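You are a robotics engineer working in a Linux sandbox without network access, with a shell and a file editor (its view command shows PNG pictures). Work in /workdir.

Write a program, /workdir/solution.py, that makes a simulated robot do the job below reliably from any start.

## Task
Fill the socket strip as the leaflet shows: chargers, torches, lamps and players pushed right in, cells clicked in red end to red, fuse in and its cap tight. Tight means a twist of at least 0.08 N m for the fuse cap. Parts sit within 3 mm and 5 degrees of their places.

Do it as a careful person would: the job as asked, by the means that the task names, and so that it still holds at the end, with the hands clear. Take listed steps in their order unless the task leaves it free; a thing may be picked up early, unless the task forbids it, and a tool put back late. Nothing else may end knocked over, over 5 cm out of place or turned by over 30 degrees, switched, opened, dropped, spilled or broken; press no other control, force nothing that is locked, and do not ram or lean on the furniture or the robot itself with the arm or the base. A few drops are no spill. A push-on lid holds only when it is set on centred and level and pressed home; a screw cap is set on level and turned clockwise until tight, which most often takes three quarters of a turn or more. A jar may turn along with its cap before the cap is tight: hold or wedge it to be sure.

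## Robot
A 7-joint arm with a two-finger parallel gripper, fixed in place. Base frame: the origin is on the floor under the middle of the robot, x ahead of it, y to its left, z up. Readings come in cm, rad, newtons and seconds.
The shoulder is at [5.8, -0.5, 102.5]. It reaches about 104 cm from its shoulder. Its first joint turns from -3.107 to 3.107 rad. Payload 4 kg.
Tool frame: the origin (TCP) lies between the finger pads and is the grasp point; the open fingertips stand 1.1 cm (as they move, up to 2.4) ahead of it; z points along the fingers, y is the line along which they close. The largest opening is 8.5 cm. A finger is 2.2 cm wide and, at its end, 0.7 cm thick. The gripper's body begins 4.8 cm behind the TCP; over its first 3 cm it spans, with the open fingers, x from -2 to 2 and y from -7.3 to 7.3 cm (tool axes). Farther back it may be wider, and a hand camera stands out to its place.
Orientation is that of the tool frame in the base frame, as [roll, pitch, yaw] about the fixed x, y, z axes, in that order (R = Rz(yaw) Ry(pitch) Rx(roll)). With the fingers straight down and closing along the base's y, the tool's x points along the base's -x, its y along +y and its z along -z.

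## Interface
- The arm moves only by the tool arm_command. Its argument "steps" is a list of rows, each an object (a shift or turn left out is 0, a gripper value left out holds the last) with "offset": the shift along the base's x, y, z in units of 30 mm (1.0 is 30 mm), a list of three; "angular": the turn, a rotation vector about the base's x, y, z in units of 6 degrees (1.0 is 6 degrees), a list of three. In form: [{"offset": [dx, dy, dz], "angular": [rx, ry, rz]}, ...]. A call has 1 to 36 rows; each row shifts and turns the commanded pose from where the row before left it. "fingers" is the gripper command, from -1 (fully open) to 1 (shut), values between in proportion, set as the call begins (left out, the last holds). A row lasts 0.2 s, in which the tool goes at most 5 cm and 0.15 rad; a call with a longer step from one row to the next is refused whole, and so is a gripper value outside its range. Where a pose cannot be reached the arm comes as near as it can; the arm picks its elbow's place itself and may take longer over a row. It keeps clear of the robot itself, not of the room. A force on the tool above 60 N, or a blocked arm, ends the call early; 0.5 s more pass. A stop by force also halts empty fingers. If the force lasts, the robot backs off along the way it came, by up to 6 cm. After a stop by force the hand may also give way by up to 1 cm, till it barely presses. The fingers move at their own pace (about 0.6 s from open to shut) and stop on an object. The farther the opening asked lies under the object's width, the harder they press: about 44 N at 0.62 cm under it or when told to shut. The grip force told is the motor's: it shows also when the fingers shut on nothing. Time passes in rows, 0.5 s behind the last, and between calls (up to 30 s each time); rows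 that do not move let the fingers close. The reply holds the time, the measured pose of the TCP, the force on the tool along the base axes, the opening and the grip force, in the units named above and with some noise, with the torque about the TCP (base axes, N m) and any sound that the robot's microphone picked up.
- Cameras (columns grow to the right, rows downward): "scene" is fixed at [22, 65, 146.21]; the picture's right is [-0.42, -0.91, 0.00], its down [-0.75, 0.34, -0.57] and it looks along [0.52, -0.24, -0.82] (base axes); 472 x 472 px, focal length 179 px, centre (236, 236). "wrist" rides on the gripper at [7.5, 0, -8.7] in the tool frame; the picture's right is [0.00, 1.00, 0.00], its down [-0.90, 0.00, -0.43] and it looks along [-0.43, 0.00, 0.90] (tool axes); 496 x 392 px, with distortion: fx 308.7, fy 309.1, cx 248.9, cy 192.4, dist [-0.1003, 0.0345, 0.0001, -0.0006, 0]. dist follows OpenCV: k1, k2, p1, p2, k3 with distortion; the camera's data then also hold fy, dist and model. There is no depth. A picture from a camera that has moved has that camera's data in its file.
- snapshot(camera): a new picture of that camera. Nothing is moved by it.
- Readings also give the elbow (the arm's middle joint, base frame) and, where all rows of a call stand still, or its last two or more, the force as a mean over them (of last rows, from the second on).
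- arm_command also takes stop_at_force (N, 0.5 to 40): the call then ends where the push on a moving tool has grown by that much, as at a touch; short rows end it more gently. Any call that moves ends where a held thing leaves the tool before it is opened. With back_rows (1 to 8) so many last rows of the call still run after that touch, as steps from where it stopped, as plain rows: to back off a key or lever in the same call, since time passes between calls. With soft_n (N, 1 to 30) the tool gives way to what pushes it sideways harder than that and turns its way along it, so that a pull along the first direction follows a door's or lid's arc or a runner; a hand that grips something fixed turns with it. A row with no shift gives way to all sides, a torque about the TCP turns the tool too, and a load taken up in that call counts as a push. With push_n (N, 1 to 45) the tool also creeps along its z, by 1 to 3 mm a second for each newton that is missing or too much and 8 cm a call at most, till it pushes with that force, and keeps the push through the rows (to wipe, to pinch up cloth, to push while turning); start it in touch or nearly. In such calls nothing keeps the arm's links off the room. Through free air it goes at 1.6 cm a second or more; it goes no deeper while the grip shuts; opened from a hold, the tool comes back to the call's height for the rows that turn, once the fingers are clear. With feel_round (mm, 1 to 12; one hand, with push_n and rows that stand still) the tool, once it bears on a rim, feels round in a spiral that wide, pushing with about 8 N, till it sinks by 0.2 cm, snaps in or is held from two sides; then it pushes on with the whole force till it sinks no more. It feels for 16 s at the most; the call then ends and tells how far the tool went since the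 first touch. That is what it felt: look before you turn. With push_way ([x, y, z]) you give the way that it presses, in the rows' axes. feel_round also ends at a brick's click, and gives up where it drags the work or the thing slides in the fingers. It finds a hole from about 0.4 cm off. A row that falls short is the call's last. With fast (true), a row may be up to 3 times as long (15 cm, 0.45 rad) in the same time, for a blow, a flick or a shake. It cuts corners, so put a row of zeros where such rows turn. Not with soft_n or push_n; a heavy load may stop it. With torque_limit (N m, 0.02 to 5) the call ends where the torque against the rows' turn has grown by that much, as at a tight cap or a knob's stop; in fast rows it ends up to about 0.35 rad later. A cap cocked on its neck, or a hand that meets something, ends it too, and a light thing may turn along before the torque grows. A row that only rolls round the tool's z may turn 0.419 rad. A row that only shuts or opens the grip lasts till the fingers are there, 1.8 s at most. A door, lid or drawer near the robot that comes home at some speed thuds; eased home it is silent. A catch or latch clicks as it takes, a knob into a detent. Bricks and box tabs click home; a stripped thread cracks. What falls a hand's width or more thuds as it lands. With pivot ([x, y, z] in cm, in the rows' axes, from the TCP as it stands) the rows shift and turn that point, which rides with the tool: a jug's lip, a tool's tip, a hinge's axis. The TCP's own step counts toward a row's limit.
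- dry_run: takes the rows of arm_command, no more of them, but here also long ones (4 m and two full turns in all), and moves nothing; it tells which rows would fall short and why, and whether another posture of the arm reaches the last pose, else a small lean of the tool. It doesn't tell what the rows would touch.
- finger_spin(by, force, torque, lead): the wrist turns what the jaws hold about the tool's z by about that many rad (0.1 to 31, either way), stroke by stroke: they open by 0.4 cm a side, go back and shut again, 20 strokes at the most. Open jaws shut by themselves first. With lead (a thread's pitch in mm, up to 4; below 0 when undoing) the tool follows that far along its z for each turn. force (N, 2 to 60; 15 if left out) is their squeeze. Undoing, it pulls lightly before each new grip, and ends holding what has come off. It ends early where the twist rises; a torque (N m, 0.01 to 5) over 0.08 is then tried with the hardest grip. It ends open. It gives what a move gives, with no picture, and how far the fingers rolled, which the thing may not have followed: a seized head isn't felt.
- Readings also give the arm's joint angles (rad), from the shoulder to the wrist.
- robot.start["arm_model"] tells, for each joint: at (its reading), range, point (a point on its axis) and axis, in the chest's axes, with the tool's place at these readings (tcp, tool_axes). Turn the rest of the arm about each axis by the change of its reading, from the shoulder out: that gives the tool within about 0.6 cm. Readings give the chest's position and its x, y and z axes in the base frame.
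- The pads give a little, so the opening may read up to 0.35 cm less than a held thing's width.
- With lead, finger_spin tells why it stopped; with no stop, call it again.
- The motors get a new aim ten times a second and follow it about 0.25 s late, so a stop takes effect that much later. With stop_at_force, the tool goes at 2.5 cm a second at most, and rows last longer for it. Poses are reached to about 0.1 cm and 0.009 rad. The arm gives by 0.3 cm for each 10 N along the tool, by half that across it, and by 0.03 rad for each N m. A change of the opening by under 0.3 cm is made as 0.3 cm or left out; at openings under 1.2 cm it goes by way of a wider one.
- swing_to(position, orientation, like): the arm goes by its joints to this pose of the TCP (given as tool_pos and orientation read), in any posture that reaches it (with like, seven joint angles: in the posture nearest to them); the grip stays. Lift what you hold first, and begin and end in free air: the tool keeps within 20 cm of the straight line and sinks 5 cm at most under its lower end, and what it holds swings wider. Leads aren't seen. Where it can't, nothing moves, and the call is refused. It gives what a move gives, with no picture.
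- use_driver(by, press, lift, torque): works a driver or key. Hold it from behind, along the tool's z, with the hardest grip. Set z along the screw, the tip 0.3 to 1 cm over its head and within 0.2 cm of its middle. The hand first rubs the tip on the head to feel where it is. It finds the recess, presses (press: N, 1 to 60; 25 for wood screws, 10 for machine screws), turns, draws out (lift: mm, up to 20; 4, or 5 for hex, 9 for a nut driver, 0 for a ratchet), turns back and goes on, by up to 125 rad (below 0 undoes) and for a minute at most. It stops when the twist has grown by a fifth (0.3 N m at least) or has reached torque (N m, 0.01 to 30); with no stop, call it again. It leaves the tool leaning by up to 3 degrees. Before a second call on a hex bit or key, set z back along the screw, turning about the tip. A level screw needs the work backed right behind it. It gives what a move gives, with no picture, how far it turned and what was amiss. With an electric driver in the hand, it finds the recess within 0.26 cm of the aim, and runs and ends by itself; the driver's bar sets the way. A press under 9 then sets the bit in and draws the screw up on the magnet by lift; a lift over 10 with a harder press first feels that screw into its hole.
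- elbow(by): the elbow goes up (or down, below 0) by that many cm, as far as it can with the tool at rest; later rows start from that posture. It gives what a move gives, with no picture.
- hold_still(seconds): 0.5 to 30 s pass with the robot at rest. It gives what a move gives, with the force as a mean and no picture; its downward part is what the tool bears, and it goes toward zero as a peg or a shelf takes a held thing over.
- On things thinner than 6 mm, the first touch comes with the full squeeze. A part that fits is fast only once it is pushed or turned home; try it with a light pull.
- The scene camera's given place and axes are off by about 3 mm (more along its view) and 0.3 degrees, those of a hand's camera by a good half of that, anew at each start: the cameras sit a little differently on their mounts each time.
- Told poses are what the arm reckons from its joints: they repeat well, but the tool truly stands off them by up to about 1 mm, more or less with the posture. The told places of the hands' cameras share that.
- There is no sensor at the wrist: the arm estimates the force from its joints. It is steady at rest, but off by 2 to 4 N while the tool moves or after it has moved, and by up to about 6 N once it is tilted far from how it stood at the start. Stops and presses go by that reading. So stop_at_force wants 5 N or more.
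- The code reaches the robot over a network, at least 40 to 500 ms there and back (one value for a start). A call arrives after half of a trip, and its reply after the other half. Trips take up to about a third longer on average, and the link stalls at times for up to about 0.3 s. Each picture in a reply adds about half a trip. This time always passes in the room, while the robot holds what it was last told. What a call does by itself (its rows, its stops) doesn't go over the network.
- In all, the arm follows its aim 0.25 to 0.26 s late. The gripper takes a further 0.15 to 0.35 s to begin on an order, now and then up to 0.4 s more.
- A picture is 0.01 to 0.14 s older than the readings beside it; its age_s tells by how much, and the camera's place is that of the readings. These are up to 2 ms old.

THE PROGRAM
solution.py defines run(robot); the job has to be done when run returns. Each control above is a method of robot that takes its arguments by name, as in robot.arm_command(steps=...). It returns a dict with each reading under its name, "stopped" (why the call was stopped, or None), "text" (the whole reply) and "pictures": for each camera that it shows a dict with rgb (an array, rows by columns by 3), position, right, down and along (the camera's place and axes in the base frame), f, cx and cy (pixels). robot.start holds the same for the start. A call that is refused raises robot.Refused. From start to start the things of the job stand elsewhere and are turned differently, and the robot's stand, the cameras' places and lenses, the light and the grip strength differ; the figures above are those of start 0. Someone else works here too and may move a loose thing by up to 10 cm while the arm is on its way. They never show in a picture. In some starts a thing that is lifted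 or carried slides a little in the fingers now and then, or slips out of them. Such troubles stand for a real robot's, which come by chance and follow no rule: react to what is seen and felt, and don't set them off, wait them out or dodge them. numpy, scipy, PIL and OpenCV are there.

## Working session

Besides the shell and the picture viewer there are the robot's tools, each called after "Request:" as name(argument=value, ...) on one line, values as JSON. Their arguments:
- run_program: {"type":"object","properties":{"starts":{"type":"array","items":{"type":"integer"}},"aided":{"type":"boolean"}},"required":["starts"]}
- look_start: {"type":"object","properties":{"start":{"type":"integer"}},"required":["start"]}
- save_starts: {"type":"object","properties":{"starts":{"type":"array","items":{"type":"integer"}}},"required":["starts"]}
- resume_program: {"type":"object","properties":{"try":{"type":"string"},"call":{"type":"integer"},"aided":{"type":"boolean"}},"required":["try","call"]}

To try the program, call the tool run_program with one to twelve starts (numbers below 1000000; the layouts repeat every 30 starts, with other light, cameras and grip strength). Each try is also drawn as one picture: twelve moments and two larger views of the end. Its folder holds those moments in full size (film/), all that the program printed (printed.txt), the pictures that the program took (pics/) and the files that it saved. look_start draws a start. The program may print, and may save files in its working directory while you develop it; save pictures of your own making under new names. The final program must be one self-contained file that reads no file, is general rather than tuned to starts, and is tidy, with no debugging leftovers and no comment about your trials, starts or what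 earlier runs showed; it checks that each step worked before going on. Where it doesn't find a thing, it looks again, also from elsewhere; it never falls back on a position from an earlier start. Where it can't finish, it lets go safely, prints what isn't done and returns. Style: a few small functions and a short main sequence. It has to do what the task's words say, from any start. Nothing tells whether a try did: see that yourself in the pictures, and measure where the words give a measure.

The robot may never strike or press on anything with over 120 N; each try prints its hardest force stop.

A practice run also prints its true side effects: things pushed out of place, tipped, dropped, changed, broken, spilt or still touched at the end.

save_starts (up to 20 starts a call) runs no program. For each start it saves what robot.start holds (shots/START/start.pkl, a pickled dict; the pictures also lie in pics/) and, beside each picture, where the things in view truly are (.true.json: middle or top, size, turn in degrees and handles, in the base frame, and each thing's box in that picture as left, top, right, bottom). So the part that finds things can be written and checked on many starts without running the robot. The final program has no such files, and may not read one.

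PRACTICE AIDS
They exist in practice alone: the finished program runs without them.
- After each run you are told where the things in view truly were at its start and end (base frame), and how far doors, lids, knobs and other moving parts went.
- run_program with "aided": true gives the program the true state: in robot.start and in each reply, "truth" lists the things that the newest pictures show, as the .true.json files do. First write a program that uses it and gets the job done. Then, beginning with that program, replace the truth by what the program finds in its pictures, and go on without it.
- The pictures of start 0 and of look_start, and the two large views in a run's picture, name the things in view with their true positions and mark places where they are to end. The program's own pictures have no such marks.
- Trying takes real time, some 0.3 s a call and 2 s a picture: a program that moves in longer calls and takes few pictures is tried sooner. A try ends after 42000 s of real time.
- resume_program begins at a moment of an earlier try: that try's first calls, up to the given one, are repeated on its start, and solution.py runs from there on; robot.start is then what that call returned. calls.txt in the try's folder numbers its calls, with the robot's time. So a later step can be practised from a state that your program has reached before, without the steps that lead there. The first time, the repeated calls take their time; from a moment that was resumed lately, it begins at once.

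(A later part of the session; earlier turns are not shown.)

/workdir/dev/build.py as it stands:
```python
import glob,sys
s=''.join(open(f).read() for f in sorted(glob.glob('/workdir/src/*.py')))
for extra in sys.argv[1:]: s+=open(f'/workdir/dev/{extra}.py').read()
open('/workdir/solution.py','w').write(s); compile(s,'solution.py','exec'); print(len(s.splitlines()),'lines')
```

```bash
cd /workdir && grep -v "glimpse [^f]" runs/026_start2/log.txt | cut -c1-210 | head -90
```

```text
 129 == FIT fuse #9 view -1
 129 == SURVEY #9
 154   glimpse fuse cap 0.77 at [32.77  9.06  1.09] tilt 0 err [-0.07  0.07 -0.01] true tilt 0 views [6, 7]
 154   glimpse fuse 0.64 at [ 10.07 -13.8    0.3 ] tilt 90 err [-0.08  0.06  0.  ] true tilt 90 views [6, 7]
 180   find fuse 0.73 at [ 10.1  -13.79   0.3 ] tilt 90 err [-0.05  0.07  0.  ] true tilt 90 views [8, 9]
 180   plan [ 11.74 -14.62   2.5 ] lean 50 slant 0 yaw 153 w 0.6 askew 0 -> goal 0.8s
 188   in_view 0.58 fuse at [ 10.1  -13.79   0.3 ] tilt 90 err [-0.05  0.07  0.  ] true tilt 90 view 10
 194       lower True off [-0.04  0.01  0.01] 0.3 F -5.4 J [-2.08  1.19 -0.66  1.63 -0.24  0.84  2.17]
 197   hold 0.39 best 0.39 at 0.1  w 0.59 at [ 10.13 -13.75   3.33] tilt 90 err [-0.02  0.11 -0.07] true tilt 90 view 11
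 206   hold 0.26 best 0.38 at 0.6 SLID w 0.59 at [-22.29   9.45   6.81] tilt 0 err [ 0.03  0.06 -0.59] true tilt 1 view 12
 208   hold 0.34 best 0.34 at 0.0  w 0.59 at [-22.33   9.42   7.39] tilt 0 err [-0.01  0.03 -0.61] true tilt 1 view 13
 208   put [-23.45   7.56   7.34] lean 40 slant 0 yaw -120
 212       lower True off [-0.01 -0.02  0.03] 0.4 F -3.4 J [-0.15  0.93  0.19  1.5   0.94  0.56  1.29]
 217   in_view 0.51 fuse at [-22.33   9.5    4.4 ] tilt 0 err [0.06 0.04 0.  ] true tilt 0 view 14
 232   find fuse 0.66 at [-22.33   9.49   4.39] tilt 0 err [ 0.06  0.03 -0.01] true tilt 0 views [15, 16]
 239   find yellow torch 0.79 at [-22.7  -4.7   0.8] tilt 85 err [-0.03 -0.01 -0.  ] true tilt 85 views [17, 18]
 239   SHOVE [-27.99  -4.28   3.31] lean 14 slant 10 yaw 88 by [9. 0. 0.] 0.6s
 249       lower True off [-0.07  0.05  0.04] 0.1 F 0.1 J [-0.23  1.08  0.29  1.05 -0.17  1.27 -0.34]
 257 expected [-14.75  -4.67   0.75]
 264   find yellow torch 0.70 at [-14.35  -5.47   0.8 ] tilt 85 err [-0.03  0.06 -0.  ] true tilt 85 views [19, 20]
```

```bash
cd /workdir && wc -l src/*.py && python dev/build.py debug && wc -l solution.py
```

```text
  194 src/a_geometry.py
  112 src/b_things.py
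   77 src/bb_kinds.py
  351 src/c_vision.py
   67 src/cb_bench.py
  181 src/d_arm.py
  228 src/e_plan.py
  402 src/f_work.py
 1612 total
1715 lines
1715 solution.py
```

```bash
cd /workdir && cat src/f_work.py
```

```text
# ---------------------------------------------------------------- the work

STILL_THERE, GLIMPSED, FOUND, PLAIN = 0.3, 0.4, 0.5, 0.55  # how well pictures have to agree
IN_PLACE, TALLEST, TIGHT, PATIENCE = 0.35, 9, 0.28, 14
BEFORE_LAMP = {"green": "red torch", "orange": "pink player"}  # a tall lamp would be in the way of its neighbour


class Part:
    """A part of the job. Its goals are pairs of a pose and the part that has to be in first, if any."""

    def __init__(self, name, kind, goals):
        self.name, self.kind, self.goals = name, KINDS[kind], goals
        self.pose, self.home, self.false_leads = None, None, []
        self.done, self.moves, self.setbacks = False, 0, 0

    @property
    def middle(self):
        return apply(self.pose, self.kind.shape.middle)

    def distance(self, point):
        return np.inf if self.pose is None else np.linalg.norm(self.middle - point)

    def toppled(self):
        return self.pose is None or angle(self.pose[:3, 2], Z) > 12


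class Workcell:
    """The arm, its camera and the parts on the bench."""

    def __init__(self, robot, parts):
        self.robot, self.arm, self.parts, self.rng = robot, Arm(robot), parts, np.random.default_rng(0)
        self.camera_shift = pose((self.arm.told() @ CAMERA)[:3, 3] - robot.start["pictures"]["wrist"]["position"])
        self.mount, self.white, self.unknown_height = np.eye(4), None, TALLEST
        self.held = self.in_hand = self.held_width = None

    # ---- moving and looking

    def ground(self, *without):
        heights = FURNITURE.copy()
        for part in self.parts:
            if part.pose is not None and part is not self.held and part not in without:
                pile(heights, part.kind.shape, part.pose)
        return heights

    def obstacles(self, *without):
        return np.maximum(np.maximum(self.ground(*without), KEEP_OUT), self.unknown_height)

    def carried_points(self):
        if not self.held:
            return HAND
        return np.vstack([*hand_points(self.held_width), np.float32(apply(self.in_hand, self.held.kind.shape.surface(0.7)))])

    def steer(self, goal):
        """Leads the hand through free air; tells whether its joints let it get there."""
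        there = self.arm.travel(route(self.arm, goal, self.carried_points(), self.obstacles()))
        if self.arm.reply["stopped"] and not self.arm.out_of_reach:
            raise Setback(f"the arm was stopped on its way ({self.arm.reply['stopped']})")
        return there

    def travel(self, goal):
        """Takes the hand to the goal; if need be the arm changes its posture high over the bench."""
        if not self.steer(goal):
            first, second = (pose([np.clip(p[0, 3], -12, 12), -5, 30], p[:3, :3]) for p in (self.arm.aim, goal))
            self.steer(first)
            if not (self.arm.swing(second) and self.steer(goal)):
                raise Setback("the arm cannot get there")

    def look(self):
        view = View(self.robot.snapshot(camera="wrist")["pictures"]["wrist"])
        view.told = self.camera_shift @ view.told
        view.pose, view.tool = (inverse(self.arm.bench) @ view.told @ end for end in (self.mount, inverse(CAMERA)))
        for shape in (fingers(round(self.arm.width, 1)), PALM):
            view.cover(shape, view.tool, 9 if self.white is None else 4)
        view.balance(strip_white(view) if self.white is None else self.white)
        return view

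    def look_at(self, points, distance, wanted, other=None, without=()):
        self.travel(vantage(self.arm, points, distance, wanted, self.obstacles(), self.ground(*without), other))
        return self.look()

    # ---- finding things

    def find_bench(self):
        """Looks down from high up where the scene camera suggests, and then to both sides, till the strip is found."""
        guess, _ = likely_bench(View(self.robot.start["pictures"]["scene"]), self.rng)
        for aside in (0, -30, 30, -60, 60, -90, 90):
            self.arm.bench = spun(Z, np.degrees(np.arctan2(-guess[0, 3], guess[1, 3])) + aside) @ pose([0, 60, TABLE_HEIGHT])
            with suppress(Setback):
                for height in (46, 38):
                    self.arm.swing(pose([0, -3, height]) @ spun(X, 180) @ inverse(CAMERA))
                    view = self.look()
                    view.pose = view.told
                    self.arm.bench, likeness = likely_bench(view, self.rng)
                    if likeness < 0.3:
                        raise Setback("the strip is not in view")
                return self.calibrate([self.look()])
        raise Setback("the socket strip was not found")

    def calibrate(self, views):
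        """Looks at the strip from several sides, to learn where it is and how the camera sits on the hand."""
        for x, yaw, pitch in ((-14, 90, 25), (-10, 170, -10), (8, 90, -10), (4, 10, -10)):
            views.append(self.look_at(np.array([[x, STRIP_Y, STRIP_TOP]]), 24, spun(Z, yaw) @ spun(Y, -pitch) @ DOWN))
        bench, mount, fit = calibrated(views, self.arm.bench, np.eye(4))
        if fit < 0.4:
            raise Setback("the strip does not look as it should")
        self.arm.bench, self.mount, self.white = bench, mount, np.median([strip_white(view) for view in views], axis=0)

    def survey(self):
        """Looks along the bench for all parts that are not in yet; if one is missing, also over and behind the strip."""
        self.unknown_height, views, wanted = TALLEST, [], [part for part in self.parts if not part.done]
        for y in (-8, 8):
            views += [self.look_at(np.array([[x, y, 0]]), 37, spun(Z, 90) @ spun(Y, -pitch) @ DOWN)
                      for x, pitch in zip(np.linspace(-30, 33, 8), (30, 10) * 4)]
            for part in sorted(wanted, key=lambda part: (part.pose is None, -part.kind.shape.radius)):
                self.find(part, views, GLIMPSED)
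            wanted = [part for part in wanted if part.pose is None]
            if not wanted:
                break
        self.unknown_height = 0

    def find(self, part, views, enough):
        ground, middle = self.ground(part), part.kind.shape.middle
        seats = [seat for seat in part.kind.seats if ground[map_cells(apply(seat, middle))] < apply(seat, middle)[2]]
        seats += [at for at, _ in part.goals if at is part.pose]
        score, at = locate(part.kind, seats, part.pose, part.false_leads, views, ground, self.rng)
        part.pose = part.kind.levelled(at) if score > enough else None
        part.home = part.pose if part.home is None else part.home

    def in_view(self, part, enough):
        """Whether a new picture shows the part where it is thought to be."""
        return agreement(part.kind.shape, part.pose[None], [self.look()], 0.2, self.ground(part))[0] > enough

    def examine(self, part):
        """Takes two close looks at the part; if it is not where it was, searches the bench for it."""
        for attempt in range(5):
            if part.pose is None or self.unknown_height:
                self.survey()
            if part.pose is None:
                part.false_leads = []
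                continue
            points, before, views = apply(part.pose, part.kind.shape.skin[0][::8]), part.middle, []
            yaw = self.rng.uniform(20, 160) if attempt or part.setbacks else np.clip(heading(self.arm.aim), 30, 150)
            for roll in (20, -20):
                views.append(self.look_at(points, 19, spun(Z, yaw) @ DOWN @ spun(X, roll), views[0] if views else None, [part]))
            self.find(part, views, FOUND)
            if part.distance(before) < 2:
                part.false_leads = []
                return
            part.false_leads += [before] * (part.pose is None)
        raise Setback("it was not found")

    # ---- handling things

    def pick(self, part, tool, in_hand, width):
        self.travel(hover(tool, way_out(tool), HAND, self.obstacles()))
        if not self.in_view(part, STILL_THERE):
            raise Setback("it has been moved")
        self.arm.grip(width + 2 * GAP)
        if not (self.arm.lower(tool, 1.0) or self.arm.lower(tool, 1.0) or self.short_of(tool) < 0.25):
            raise Setback("the fingers met something on their way down")
        self.arm.grip(0)
        if not -0.5 < self.arm.width - width < 0.3:
            raise Setback(f"the fingers closed to {self.arm.width} cm, not {width} cm")
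        off = (inverse(tool) @ self.arm.tool)[:3, 3] * [1, 0, 1]
        self.held, self.in_hand, self.held_width = part, pose(-off) @ in_hand, width
        self.lift()
        self.see_hold()

    def lift(self):
        self.check_hold()
        self.arm.move(hover(self.arm.aim, Z, self.carried_points(), self.obstacles()), 0.8)
        self.check_hold()

    def check_hold(self):
        if self.held and (self.arm.width < max(self.held_width - 0.9, 0.2) or "left the tool" in str(self.arm.reply["stopped"])):
            self.held.pose, self.held = None, None
        if not self.held:
            raise Setback("it slipped out of the fingers")

    def let_go(self, play):
        """Opens the fingers by so much, draws them off, and opens them wide."""
        if self.held:
            self.held.pose = self.arm.tool @ self.in_hand
        self.arm.grip(self.arm.width + play)
        self.held = None
        self.arm.move(hover(self.arm.aim, way_out(self.arm.aim), HAND, self.obstacles()), 1.0)
        self.arm.grip(OPEN)

    def see_hold(self):
        """Looks whether the part has slid down between the fingers; only a clear picture is believed."""
        view, slides = self.look(), np.arange(-0.2, 2.1, 0.1)
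        poses = pose(-np.outer(slides, way_out(view.tool))) @ view.tool @ self.in_hand
        scores = agreement(self.held.kind.shape, poses, [view], 0.1)
        if scores.max() > 1.25 * scores[slides < 0.25].max():
            self.in_hand = inverse(view.tool) @ poses[scores.argmax()]

    def carry(self, place, final):
        """Brings the held part over the place; gives the tool's pose with the part there."""
        planner = Planner(self.arm, self.held.kind, self.obstacles(), bold=True)
        for _ in range(3):
            before = self.in_hand
            tools, costs = planner.holds(place, inverse(before)[None], [self.held_width], final)
            if costs.min() == np.inf:
                raise Setback("it cannot be put there as it is held")
            tool = tools[(costs + swing_angle(tools, self.arm.aim) / 120).argmin(), 0]
            self.travel(hover(tool, Z, self.carried_points(), planner.heights))
            self.check_hold()
            self.see_hold()
            if self.in_hand is before:
                return tool
        raise Setback("it keeps sliding in the fingers")

    def short_of(self, tool):
        return self.arm.tool[2, 3] - tool[2, 3]

    def put(self, place, final):
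        """Lowers the held part into its place; at its goal it is clicked in or screwed on."""
        kind, tool = self.held.kind, self.carry(place, final)
        self.arm.heard = ""
        self.arm.lower(tool, 2.8)
        self.check_hold()
        if final and kind is KINDS["cap"]:
            self.screw_on(tool)
        elif final and kind.push:
            self.click_in(tool, kind)
        elif final or kind.is_seat(place):
            self.ease_in(tool, kind)
        self.check_hold()
        self.let_go(0.45 if "snap" in self.arm.heard else 0.9)

    def click_in(self, tool, kind):
        if self.short_of(tool) > kind.entry and "snap" not in self.arm.heard:
            self.arm.seek(tool)
        self.arm.press(kind.push)
        if "snap" not in self.arm.heard:
            raise Setback("it did not click in")

    def ease_in(self, tool, kind):
        """Gets a part that fits loosely so far into its hole that it drops the rest of the way."""
        if self.short_of(tool) > kind.entry and kind is KINDS["fuse"]:
            self.arm.feel_round()
        elif self.short_of(tool) > kind.entry:
            self.arm.seek(tool)
            self.arm.press(12)
        if self.short_of(tool) > kind.entry:
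            raise Setback("it did not go down into its place")

    def screw_on(self, tool):
        """Sets the cap on its thread and turns it clockwise, stroke by stroke, till three strokes running end at the
        torque. The open hand comes back from beyond a stroke's start, so that the wrist's friction is not taken for a twist."""
        self.arm.feel_round()
        if self.short_of(tool) > self.held.kind.entry:
            raise Setback("it did not go onto its thread")
        start, turned, stops = pose(self.arm.tool[:3, 3] - 0.05 * Z, tool[:3, :3]), 0.0, 0
        axis = pose(apply(start @ self.in_hand, np.zeros(3)))

        def stroke(first, last):
            steps = np.linspace(first, last, int(abs(last - first) / 5) + 2)[1:]
            return pose(np.outer(turned + steps, -Z * PITCH / 360)) @ axis @ spun(Z, -steps) @ inverse(axis) @ start

        self.arm.move(start, 0.2)
        while turned < 6 * 360:
            self.arm.follow(stroke(0, 15 * STROKE), torque_limit=TIGHT + 0.04 * stops)
            stops, gone = (stops + 1) * ("torque" in str(self.arm.reply["stopped"])), swing_angle(self.arm.tool, start)
            if stops > 2 and turned < 180:
                self.arm.follow(stroke(gone, -min(turned, 45)))
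                raise Setback("it jammed on its thread")
            if stops > 2 and gone < 25:
                return
            turned += gone
            self.arm.grip(self.held_width + 2 * GAP)
            self.arm.follow(np.concatenate([stroke(gone, -8), stroke(-8, 0)]))
            self.arm.grip(0)
            self.check_hold()
        raise Setback("it does not get tight")

    def confirm(self, part, goal):
        """Checks that the part sits at its goal now that the hand is off it; looks closer if that is not plain."""
        part.pose = goal
        if not self.in_view(part, PLAIN):
            self.examine(part)
        if part.distance(apply(goal, part.kind.shape.middle)) > IN_PLACE:
            raise Setback("it does not sit in its place")
        part.pose, part.done = goal, True

    # ---- the steps

    def goals(self, part):
        """The goals that are ready for the part, those first that lie on the side of the strip where it lay on the tray."""
        done = {other.name: other.pose for other in self.parts if other.done}
        free = [at for at, host in part.goals if host in (None, *done) and not any(at is taken for taken in done.values())]
        side = 0 if part.home is None else part.home[1, 3] - SHELF_Y
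        return sorted(free, key=lambda at: side * (STRIP_Y - at[1, 3]))

    def whim(self, part):
        """Draws extra costs for the planner, larger with each setback, so that a retry may differ."""
        return lambda count: 2 * part.setbacks * self.rng.random(count)

    def take(self, part, goal):
        """Picks the part up so that it can go to the goal or to a place on the way; gives that place."""
        grasp, place = Planner(self.arm, part.kind, self.obstacles(part)).first_move(part.pose, goal, self.whim(part))
        self.pick(part, *grasp)
        return place

    def put_aside(self, keep_clear=0):
        planner = Planner(self.arm, self.held.kind, np.maximum(self.obstacles(), keep_clear), bold=True)
        self.put(planner.way_station(self.arm.tool @ self.in_hand, self.in_hand, self.held_width), False)

    def shove(self, part):
        """Slides the part along with the shut fingers."""
        start, end = Planner(self.arm, part.kind, self.obstacles(part)).shove(part.pose, self.whim(part))
        self.travel(hover(start, Z, HAND, self.obstacles()))
        self.arm.grip(0)
        if self.arm.lower(start, 1.0) or self.short_of(start) < 0.25:
            self.arm.move(end, 0.5, stop_at_force=2 * TOUCH)
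            back = pose(unit((start - end)[:3, 3]))
            part.pose = back @ pose((self.arm.tool - start)[:3, 3]) @ part.pose
            self.arm.move(back @ self.arm.aim, 0.5)
        self.arm.move(hover(self.arm.aim, Z, HAND, self.obstacles()), 1.0)
        self.arm.grip(OPEN)

    def make_room(self, part):
        """For a part that the hand cannot get at: moves the nearest loose part away, or if that is no help, shoves it."""
        near = [other for other in self.parts if not other.done and other is not part and other.distance(part.middle) < 10]
        part.setbacks += 1
        if not near or not Planner(self.arm, part.kind, self.obstacles(part, *near)).can_take(part.pose):
            return self.shove(part)
        other = min(near, key=lambda other: other.distance(part.middle))
        self.examine(other)
        self.take(other, other.pose)
        self.put_aside(np.float32(np.hypot(MAP_X - part.middle[0], MAP_Y - part.middle[1]) < 8) * TALLEST)

    def advance(self, part):
        """Takes the part to its goal or, if no one grasp serves for that, to a place on the way."""
        self.examine(part)
        goals = self.goals(part)
        try:
            place = self.take(part, goals[0])
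        except Cramped:
            return self.make_room(part)
        final = np.allclose(place, goals[0])
        for place in (goals[:1] * 2 + goals[::-1] + goals[:1] if final else [place] * 2):
            try:
                self.put(place, final)
            except Setback as setback:
                print(f"{part.name}: {setback}")
                self.lift()
            else:
                return self.confirm(part, place) if final else None
        part.setbacks += 1
        self.put_aside()

    def recover(self):
        """Sets down whatever is still in the hand and draws the hand off. The bench has to be surveyed anew."""
        with suppress(Setback):
            self.check_hold()
            self.arm.move(raised(self.arm.aim, -self.arm.aim[2, 3]), 0.5, stop_at_force=TOUCH)
        with suppress(Setback):
            self.let_go(0.9)
        self.unknown_height = TALLEST

    def fit(self, step):
        """Works through the parts of a step, those that stand upright first, and starts a part over after a setback."""
        while left := [part for part in step if not part.done and part.moves < PATIENCE and self.goals(part)]:
            part = min(left, key=lambda part: part.setbacks + part.toppled())
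            part.moves += 1
            try:
                self.advance(part)
            except Setback as setback:
                print(f"{part.name}: {setback}")
                part.setbacks += 1
                self.recover()


def leaflet():
    """The parts, step by step."""
    sockets = {colour: pose([x + 0.07 * (colour in PORTS), STRIP_Y, STRIP_TOP]) for colour, x in zip(CHARGER_ORDER, SOCKET_X)}
    ports = {colour: [(sockets[host] @ pose([x, 0, CHARGER_TOP]), BEFORE_LAMP.get(colour, f"{host} charger"))]
             for host in PORTS for colour, x in zip(PORTS[host], PORT_X)}
    bays = [(sockets[host] @ pose([-0.1, y, BAY_FLOOR + 0.72]) @ ON_X, f"{host} charger") for host in ("teal", "purple") for y in BAY_Y]
    gadgets = (("blue player", "red torch", "green lamp"), ("pink player", "orange lamp", "yellow torch"))
    return [[Part("fuse", "fuse", [(pose([HOLDER_X, STRIP_Y, 3.15]), None)])],
            [Part("fuse cap", "cap", [(pose([HOLDER_X, STRIP_Y, 4.0]), "fuse")])],
            [Part(f"{colour} charger", colour, [(sockets[colour], None)]) for colour in CHARGER_ORDER],
            [Part(f"cell {number}", "cell", bays) for number in (1, 2, 3, 4)],
            *([Part(name, name.split()[0], ports[name.split()[0]]) for name in names] for names in gadgets)]


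def run(robot):
    steps = leaflet()
    cell = Workcell(robot, [part for step in steps for part in step])
    try:
        cell.find_bench()
        for step in steps:
            cell.fit(step)
        cell.travel(pose([0, -5, 30]) @ spun(Z, 90) @ DOWN)
    except Setback as setback:
        print(f"Stopped: {setback}")
    missing = [part.name for part in cell.parts if not part.done]
    print(f"Not done: {', '.join(missing)}." if missing else "All parts are in.")
```

```bash
cd /workdir && cat src/d_arm.py && cat dev/debug.py
```

```text
# ---------------------------------------------------------------- the arm

DOWN, OPEN, TOUCH, DEEPER = spun(X, 180), 8.5, 6, 0.06
TAPS = np.array([(0.25, 0), (-0.25, 0), (0, 0)] + sorted(
    [(0.125 * i, 0.2 * j) for i, j in product(range(-6, 7), range(-2, 3)) if (i + j) % 2 == 0 and (j or abs(i) > 2)],
    key=lambda offset: np.hypot(offset[0], 1.7 * offset[1]))[:26])


def heading(tools):
    """The yaw in degrees of a tool that points more or less down."""
    return np.degrees(np.arctan2(tools[..., 1, 0] + tools[..., 0, 1], tools[..., 0, 0] - tools[..., 1, 1]))


class Linkage:
    """The arm's joints, in the base frame."""

    def __init__(self, start):
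        model = start["arm_model"]
        chest = pose(start["chest position"], np.array(start["chest axes"]).T)
        points, self.range = apply(chest, [*model["point"], model["tcp"]]), np.array(model["range"])
        self.shoulder = np.append(points[0, :2], points[1, 2])
        chain = [self.shoulder, points[3], points[5], points[7]]
        self.upper, self.lower, self.hand = np.linalg.norm(np.diff(chain, axis=0), axis=1)

    def to_wrist(self, tools):
        """From the shoulder to the wrist's centre."""
        return tools[..., :3, 3] - self.hand * tools[..., :3, 2] - self.shoulder

    def within_reach(self, tools):
        """The poses, drawn level toward the shoulder as far as they are out of reach."""
        wrist, longest = self.to_wrist(tools), abs(self.upper + self.lower * np.exp(0.22j))
        excess = np.linalg.norm(wrist[..., :2], axis=-1, keepdims=True) - np.sqrt(longest ** 2 - wrist[..., 2:] ** 2)
        return pose(-unit(wrist * [1, 1, 0]) * excess.clip(0)) @ tools

    def roll(self, tools):
        """In degrees: the arm's direction, and how far the hand is turned from it."""
        x, y, _ = np.moveaxis(self.to_wrist(tools), -1, 0)
        direction = np.degrees(np.arctan2(y, x))
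        return direction, (heading(tools) - direction + 180) % 360 - 180

    def postures(self, tools):
        """The elbow-up joint angles for tool poses, and how many rad they keep from their limits."""
        x, y, z = np.moveaxis(self.to_wrist(tools), -1, 0)
        span = np.sqrt(x * x + y * y + z * z)
        elbow = np.arccos(np.clip((span ** 2 - self.upper ** 2 - self.lower ** 2) / (2 * self.upper * self.lower), -1, 1))
        lift = np.arctan2(np.hypot(x, y), z) - np.arctan2(self.lower * np.sin(elbow), self.upper + self.lower * np.cos(elbow))
        swing = np.arctan2(y, x)
        wrist = (spun(Y, -(lift + elbow) / DEG) @ spun(Z, -swing / DEG) @ tools @ spun(Z, 180))[..., :3, :3]
        joints = np.stack([swing, lift, 0 * lift, elbow, -np.arctan2(wrist[..., 1, 2], wrist[..., 0, 2]),
                           np.arccos(np.clip(wrist[..., 2, 2], -1, 1)), -np.arctan2(wrist[..., 2, 1], -wrist[..., 2, 0])], axis=-1)
        slack = np.minimum(joints - self.range[:, 0], self.range[:, 1] - joints)
        slack[..., 3] = np.minimum(slack[..., 3], elbow - 0.25)
        return joints, slack.min(-1)


def between(start, goal, step):
    """Evenly spaced poses that lead from one pose to another, the first left out."""
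    shift, twist = goal[:3, 3] - start[:3, 3], turn_vector(goal[:3, :3] @ start[:3, :3].T)
    count = int(np.ceil(max(np.linalg.norm(shift) / step, np.linalg.norm(twist) / 0.12, 1)))
    shares = np.arange(1, count + 1)[:, None] / count
    return pose(start[:3, 3] + shares * shift, turn(shares * twist) @ start[:3, :3])


class Setback(Exception):
    """A step did not go as planned."""


class Arm:
    """Moves the tool. Its poses are in the bench frame."""

    def __init__(self, robot):
        self.robot, self.reply, self.link = robot, robot.start, Linkage(robot.start)
        self.bench, self.commanded, self.heard = np.eye(4), self.told(), ""

    def told(self):
        return pose(self.reply["tool_pos"], Rotation.from_euler("xyz", self.reply["orientation"]).as_matrix())

    @property
    def tool(self):
        return inverse(self.bench) @ self.told()

    @property
    def aim(self):
        return inverse(self.bench) @ self.commanded

    @property
    def width(self):
        return self.reply["width"]

    @property
    def out_of_reach(self):
        return any("reach" in key for key in self.reply) or "reach" in str(self.reply["stopped"])

    def within_reach(self, tools):
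        return inverse(self.bench) @ self.link.within_reach(self.bench @ tools)

    def call(self, control, goal, **arguments):
        """Runs one of the robot's controls; tells whether the tool got to the goal, a pose in the base frame."""
        try:
            self.reply = control(**arguments)
        except self.robot.Refused as refusal:
            raise Setback(f"the robot refused a move ({refusal})") from None
        self.heard += str(self.reply.get("heard", ""))
        there = goal is not None and not self.reply["stopped"] and not self.out_of_reach
        self.commanded = goal if there else self.told()
        return there

    def follow(self, poses, **options):
        """Leads the tool through the poses; tells whether it got to the last."""
        for part in np.array_split(self.link.within_reach(self.bench @ poses), (len(poses) + 35) // 36):
            path = np.concatenate([self.commanded[None], part])
            twists = turn_vector(path[1:, :3, :3] @ np.swapaxes(path[:-1, :3, :3], 1, 2))
            rows = [{"offset": (shift / 3).tolist(), "angular": (twist / DEG / 6).tolist()}
                    for shift, twist in zip(np.diff(path[:, :3, 3], axis=0), twists)]
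            if not self.call(self.robot.arm_command, part[-1], steps=rows, **options):
                return False
        return True

    def move(self, goal, step=2.5, **options):
        return self.follow(between(self.aim, goal, step), **options)

    def travel(self, poses):
        """Like follow, through free air; on the way the elbow is raised whenever it has drifted down."""
        for part in np.array_split(poses, (len(poses) + 19) // 20):
            if not self.follow(part):
                return False
            if abs(self.reply["joint angles"][2]) > 0.75:
                self.call(self.robot.elbow, None, by=30)
                self.move(part[-1])
        return True

    def swing(self, goal):
        goal = self.link.within_reach(self.bench @ goal)
        return self.call(self.robot.swing_to, goal, position=goal[:3, 3].tolist(), like=self.link.postures(goal)[0].tolist(),
                         orientation=Rotation.from_matrix(goal[:3, :3]).as_euler("xyz").tolist())

    def grip(self, width):
        self.follow(self.aim[None], fingers=float(np.clip(1 - 2 * width / OPEN, -1, 1)))

    def lower(self, goal, gently):
        """Goes straight to the goal and stops at a touch. Before the slow last stretch it corrects its aim."""
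        back = (self.aim - goal)[:3, 3]
        near = pose(unit(back) * np.clip(np.linalg.norm(back) - 0.7, 0, gently)) @ goal
        if not self.follow(np.concatenate([between(self.aim, near, 0.5), [near]]), stop_at_force=TOUCH):
            return False
        self.commanded = self.told()
        return self.follow(np.concatenate([between(self.aim, near, 0.5), between(near, goal, 0.17)]), stop_at_force=TOUCH)

    def tap(self, touch):
        """Lifts, goes over the pose and presses lightly past it; gives the height at which the tool is held up."""
        over = raised(touch, 0.6)
        self.follow(np.array([raised(self.aim, over[2, 3] - self.aim[2, 3])] * 2 + [over] * 2))
        self.move(raised(touch, -0.5), 0.3)
        return self.tool[2, 3]

    def seek(self, goal):
        """From a touch over the goal, taps round about till one spot lets the held part in deeper, and stays there."""
        across = unit(np.cross(goal[:3, 1], Z))
        touches = pose(TAPS @ [across, np.cross(Z, across)]) @ raised(goal, self.tool[2, 3] - goal[2, 3])
        heights = []
        for touch in touches:
            heights.append(self.tap(touch))
            if len(heights) > 2 and min(heights) < np.sort(heights)[-2:].mean() - DEEPER:
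                break
        if heights[-1] > min(heights) + DEEPER / 2:
            self.tap(touches[np.argmin(heights)])

    def feel_round(self):
        """Lets the robot feel, with a light push, for the hole or the neck that the held part fits; ends at a touch."""
        self.call(self.robot.arm_command, None, steps=[{}] * 3, push_n=8, feel_round=4, push_way=[0, 0, -1])
        self.move(raised(self.aim, -2.5), 0.2, stop_at_force=TOUCH)

    def press(self, force):
        """Pushes straight down, ever harder up to the force or a click, and eases off again."""
        for _ in range(16):
            push = self.reply["ft_force"][2]
            if "snap" in self.heard or push > force or not self.move(raised(self.aim, -0.5 if push < force - 15 else -0.25), 0.17):
                break
        self.move(pose(self.tool[:3, 3], self.aim[:3, :3]), 0.5)


# ================= development logging (not part of the final program)
import pickle, time, traceback
np.set_printoptions(precision=2, suppress=True, linewidth=200)
LOG = open("log.txt", "w"); META = []; TRUTH = {}; STATE = {}
_print = print
def log(*a):
    c = STATE.get("cell"); t = c.arm.reply.get("time_s", 0) if c else 0
    _print("%4.0f" % t, *a, file=LOG); LOG.flush()
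def print(*a):
    log("PRINT", *a)
    if a[0].startswith(("Not done", "All parts", "Stopped")): _print(*a)
def tw(e): return np.concatenate([e[:3, 3], np.degrees(turn_vector(e[:3, :3]))])
def describe(at):
    return "%s lean %.0f slant %.0f yaw %.0f" % (at[:3, 3], angle(at[:3, 2], -Z), 90 - angle(at[:3, 1], Z), np.degrees(np.arctan2(at[1, 0], at[0, 0])))
def true_err(c, part, at):
    if at is None: return ""
    mid = apply(at, part.kind.shape.middle); key = "rechargeable" if part.name.startswith("cell") else "fuse cap" if part.name == "fuse cap" else part.name.split()[0]
    T = [t for t in TRUTH.get("last") or [] if (t["name"] == "fuse" if part.name == "fuse" else t["name"].startswith(key))]
    s = "at %s tilt %.0f" % (mid, angle(at[:3, 2], Z))
    if not T: return s
    t = min(T, key=lambda t: np.linalg.norm(apply(inverse(c.arm.bench), t["centre"]) - mid))
    return s + " err %s true tilt %d" % (mid - apply(inverse(c.arm.bench), t["centre"]), t["tilt"])
class Spy:
    def __init__(s, robot): s.robot, s.start, s.Refused, s.n = robot, robot.start, robot.Refused, 0
    def __getattr__(s, name):
        def call(**kw):
            r = getattr(s.robot, name)(**kw); s.n += 1
            if r.get("truth") is not None:
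                TRUTH["last"] = r["truth"] + [t for t in TRUTH.get("last") or [] if t["name"] not in [u["name"] for u in r["truth"]]]
            known = ('stopped','text','time_s','tool_pos','orientation','ft_force','ft_torque','width','finger_force','joint angles','elbow','pictures','truth','chest position','chest axes',"joints allow a turn about the tool's z of",'mean force','stops so far')
            more = {k: v for k, v in r.items() if k not in known and 'stopped' not in k}
            if name != "snapshot" and (r["stopped"] and "stop_at_force" not in kw or more or "push_n" in kw or name == "elbow"):
                log("      #%d" % s.n, name, "z %.2f" % (r["tool_pos"][2] - STATE["cell"].arm.bench[2, 3]), "F", r["ft_force"], "Tz", r["ft_torque"][2], "w", r["width"], (r["stopped"] or "")[:70], str(more or "").replace("the tool went since the first touch", "went")[:330])
            return r
        return call
def wrap(cls, name, after=None, before=None):
    if not hasattr(cls, name): return
    old = getattr(cls, name)
    def new(self, *a, **k):
        memo = before(self, *a, **k) if before else None; t = time.process_time()
        r = old(self, *a, **k); STATE["cpu"] = time.process_time() - t
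        if after: after(self, r, memo, *a, **k)
        return r
    setattr(cls, name, new)
def saw(c, v, memo, *a):
    META.append(dict(v2=1, call=c.robot.n, pose=v.pose, tool=v.tool, told=v.told, width=c.arm.width, white=c.white, bench=c.arm.bench, mount=c.mount, truth=TRUTH.get("last"),
                     parts=[(p.name, p.pose, p.done) for p in c.parts], shift=c.camera_shift, held=c.held and c.held.name, in_hand=c.in_hand)); v.number = len(META) - 1
    pickle.dump(META, open("meta.pkl", "wb"))
wrap(Workcell, "__init__", lambda c, r, m, *a: STATE.update(cell=c))
wrap(Workcell, "look", saw)
wrap(Workcell, "calibrate", lambda c, r, m, *a: log("bench", tw(c.arm.bench), "mount", tw(c.mount), "white", c.white))
_locate = locate
def locate(*a):
    r = _locate(*a); STATE["score"] = r[0]; return r
_agreement = agreement
def agreement(*a, **k):
    r = STATE["agree"] = _agreement(*a, **k); return r
wrap(Workcell, "find", lambda c, r, m, part, views, enough: log("  find" if enough == FOUND else "  glimpse", part.name, "%.2f" % STATE["score"], true_err(c, part, part.pose), "views", [v.number for v in views][-2:]))
wrap(Workcell, "in_view", lambda c, r, m, part, e: log("  in_view %.2f" % STATE["agree"][0], part.name, true_err(c, part, part.pose), "view", len(META) - 1))
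wrap(Workcell, "advance", None, lambda c, part: log("== FIT", part.name, "#%d" % c.robot.n, "view", len(META) - 1))
wrap(Workcell, "make_room", None, lambda c, part: log("  MAKE ROOM"))
wrap(Planner, "shove", lambda p, r, m, *a: log("  SHOVE", describe(r[0]), "by", (r[1] - r[0])[:3, 3], "%.1fs" % STATE["cpu"]))
wrap(Workcell, "survey", None, lambda c: log("== SURVEY #%d" % c.robot.n))
wrap(Arm, "swing", lambda a, r, m, goal: log("  swing", r, describe(goal), m, "->", a.reply["joint angles"]), lambda a, goal: a.reply["joint angles"])
wrap(Arm, "tap", lambda a, r, m, touch: log("      tap", touch[:2, 3], "z %.2f" % r, "F", a.reply["ft_force"][2]))
wrap(Arm, "lower", lambda a, r, m, goal, g: log("      lower", r, "off", (a.tool - goal)[:3, 3], "%.1f" % swing_angle(a.tool, goal), "F", a.reply["ft_force"][2], "J", np.array(a.reply["joint angles"])))
_move = Arm.move
def move(a, goal, step=2.5, **o):
    r = _move(a, goal, step, **o)
    if step == 0.17: STATE.setdefault("press", []).append("%.2f/%.0f" % (a.tool[2, 3], a.reply["ft_force"][2]))
    return r
Arm.move = move
wrap(Arm, "press", lambda a, r, m, f: log("      press", " ".join(STATE.pop("press", [])), "end %.2f/%.0f" % (a.tool[2, 3], a.reply["ft_force"][2]), a.heard))
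def hold_note(c, r, m):
    s = STATE["agree"]
    log("  hold %.2f best %.2f at %.1f" % (s[:5].max(), s.max(), s.argmax() * 0.1 - 0.2), "" if c.in_hand is m else "SLID", "w", c.arm.width, true_err(c, c.held, META[-1]["tool"] @ c.in_hand), "view", len(META) - 1)
wrap(Workcell, "see_hold", hold_note, lambda c: c.in_hand)
wrap(Planner, "first_move", lambda p, r, m, at, goal, *a: log("  plan", describe(r[0][0]), "w", r[0][2], "askew %.0f" % (0 if p.kind.twins is ROUND else swing_angle(r[0][0] @ r[0][1], at)), "-> goal" if np.allclose(r[1], goal) else "-> %s" % tw(r[1]), "%.1fs" % STATE["cpu"]))
wrap(Workcell, "carry", lambda c, r, m, *a: log("  put", describe(r)))
_run = run
def run(robot):
    try: _run(Spy(robot))
    except Exception: log(traceback.format_exc()); raise
    log("END cpu %.0f" % time.process_time(), "setbacks", {p.name: p.setbacks for p in STATE["cell"].parts if p.setbacks})
def restored(robot, run_dir, view):
    m = pickle.load(open("/workdir/runs/%s/meta.pkl" % run_dir, "rb"))[view]; steps = leaflet()
    start = dict(robot.start); s0 = pickle.load(open("/workdir/shots/%d/start.pkl" % (int(run_dir.split("start")[1]) % 30), "rb"))
    spy = Spy(robot); spy.start = {**s0, **start, "pictures": s0["pictures"]}
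    c = Workcell(spy, [p for s in steps for p in s]); c.arm.bench, c.mount, c.white, c.unknown_height = m["bench"], m["mount"], m["white"], 0
    c.camera_shift = m.get("shift", pose(-(s0["pictures"]["wrist"]["position"] - (pose(s0["tool_pos"], Rotation.from_euler("xyz", s0["orientation"]).as_matrix()) @ CAMERA)[:3, 3])))
    for p, (n, at, done) in zip(c.parts, m["parts"]):
        p.pose, p.done, p.home = at, done, at
        if done: p.pose = min((g for g, _ in p.goals), key=lambda g: abs(g - at).sum())
        if n == m["held"] and not done and not c.held: c.held, c.in_hand, c.held_width = p, m["in_hand"], round(m["width"], 1)
    return c, steps
def say(c, tag=""):
    r = c.arm.reply; _print(tag, c.arm.tool[:3, 3], "F", r["ft_force"], "T", r["ft_torque"], "w", r["width"], r.get("heard", ""), (r["stopped"] or "")[:60])

def part_named(c, name): return next(p for p in c.parts if p.name == name)
def force(c):
    c.arm.reply = c.robot.hold_still(seconds=0.6); return c.arm.bench[:3, :3].T @ c.arm.reply["ft_force"]
```

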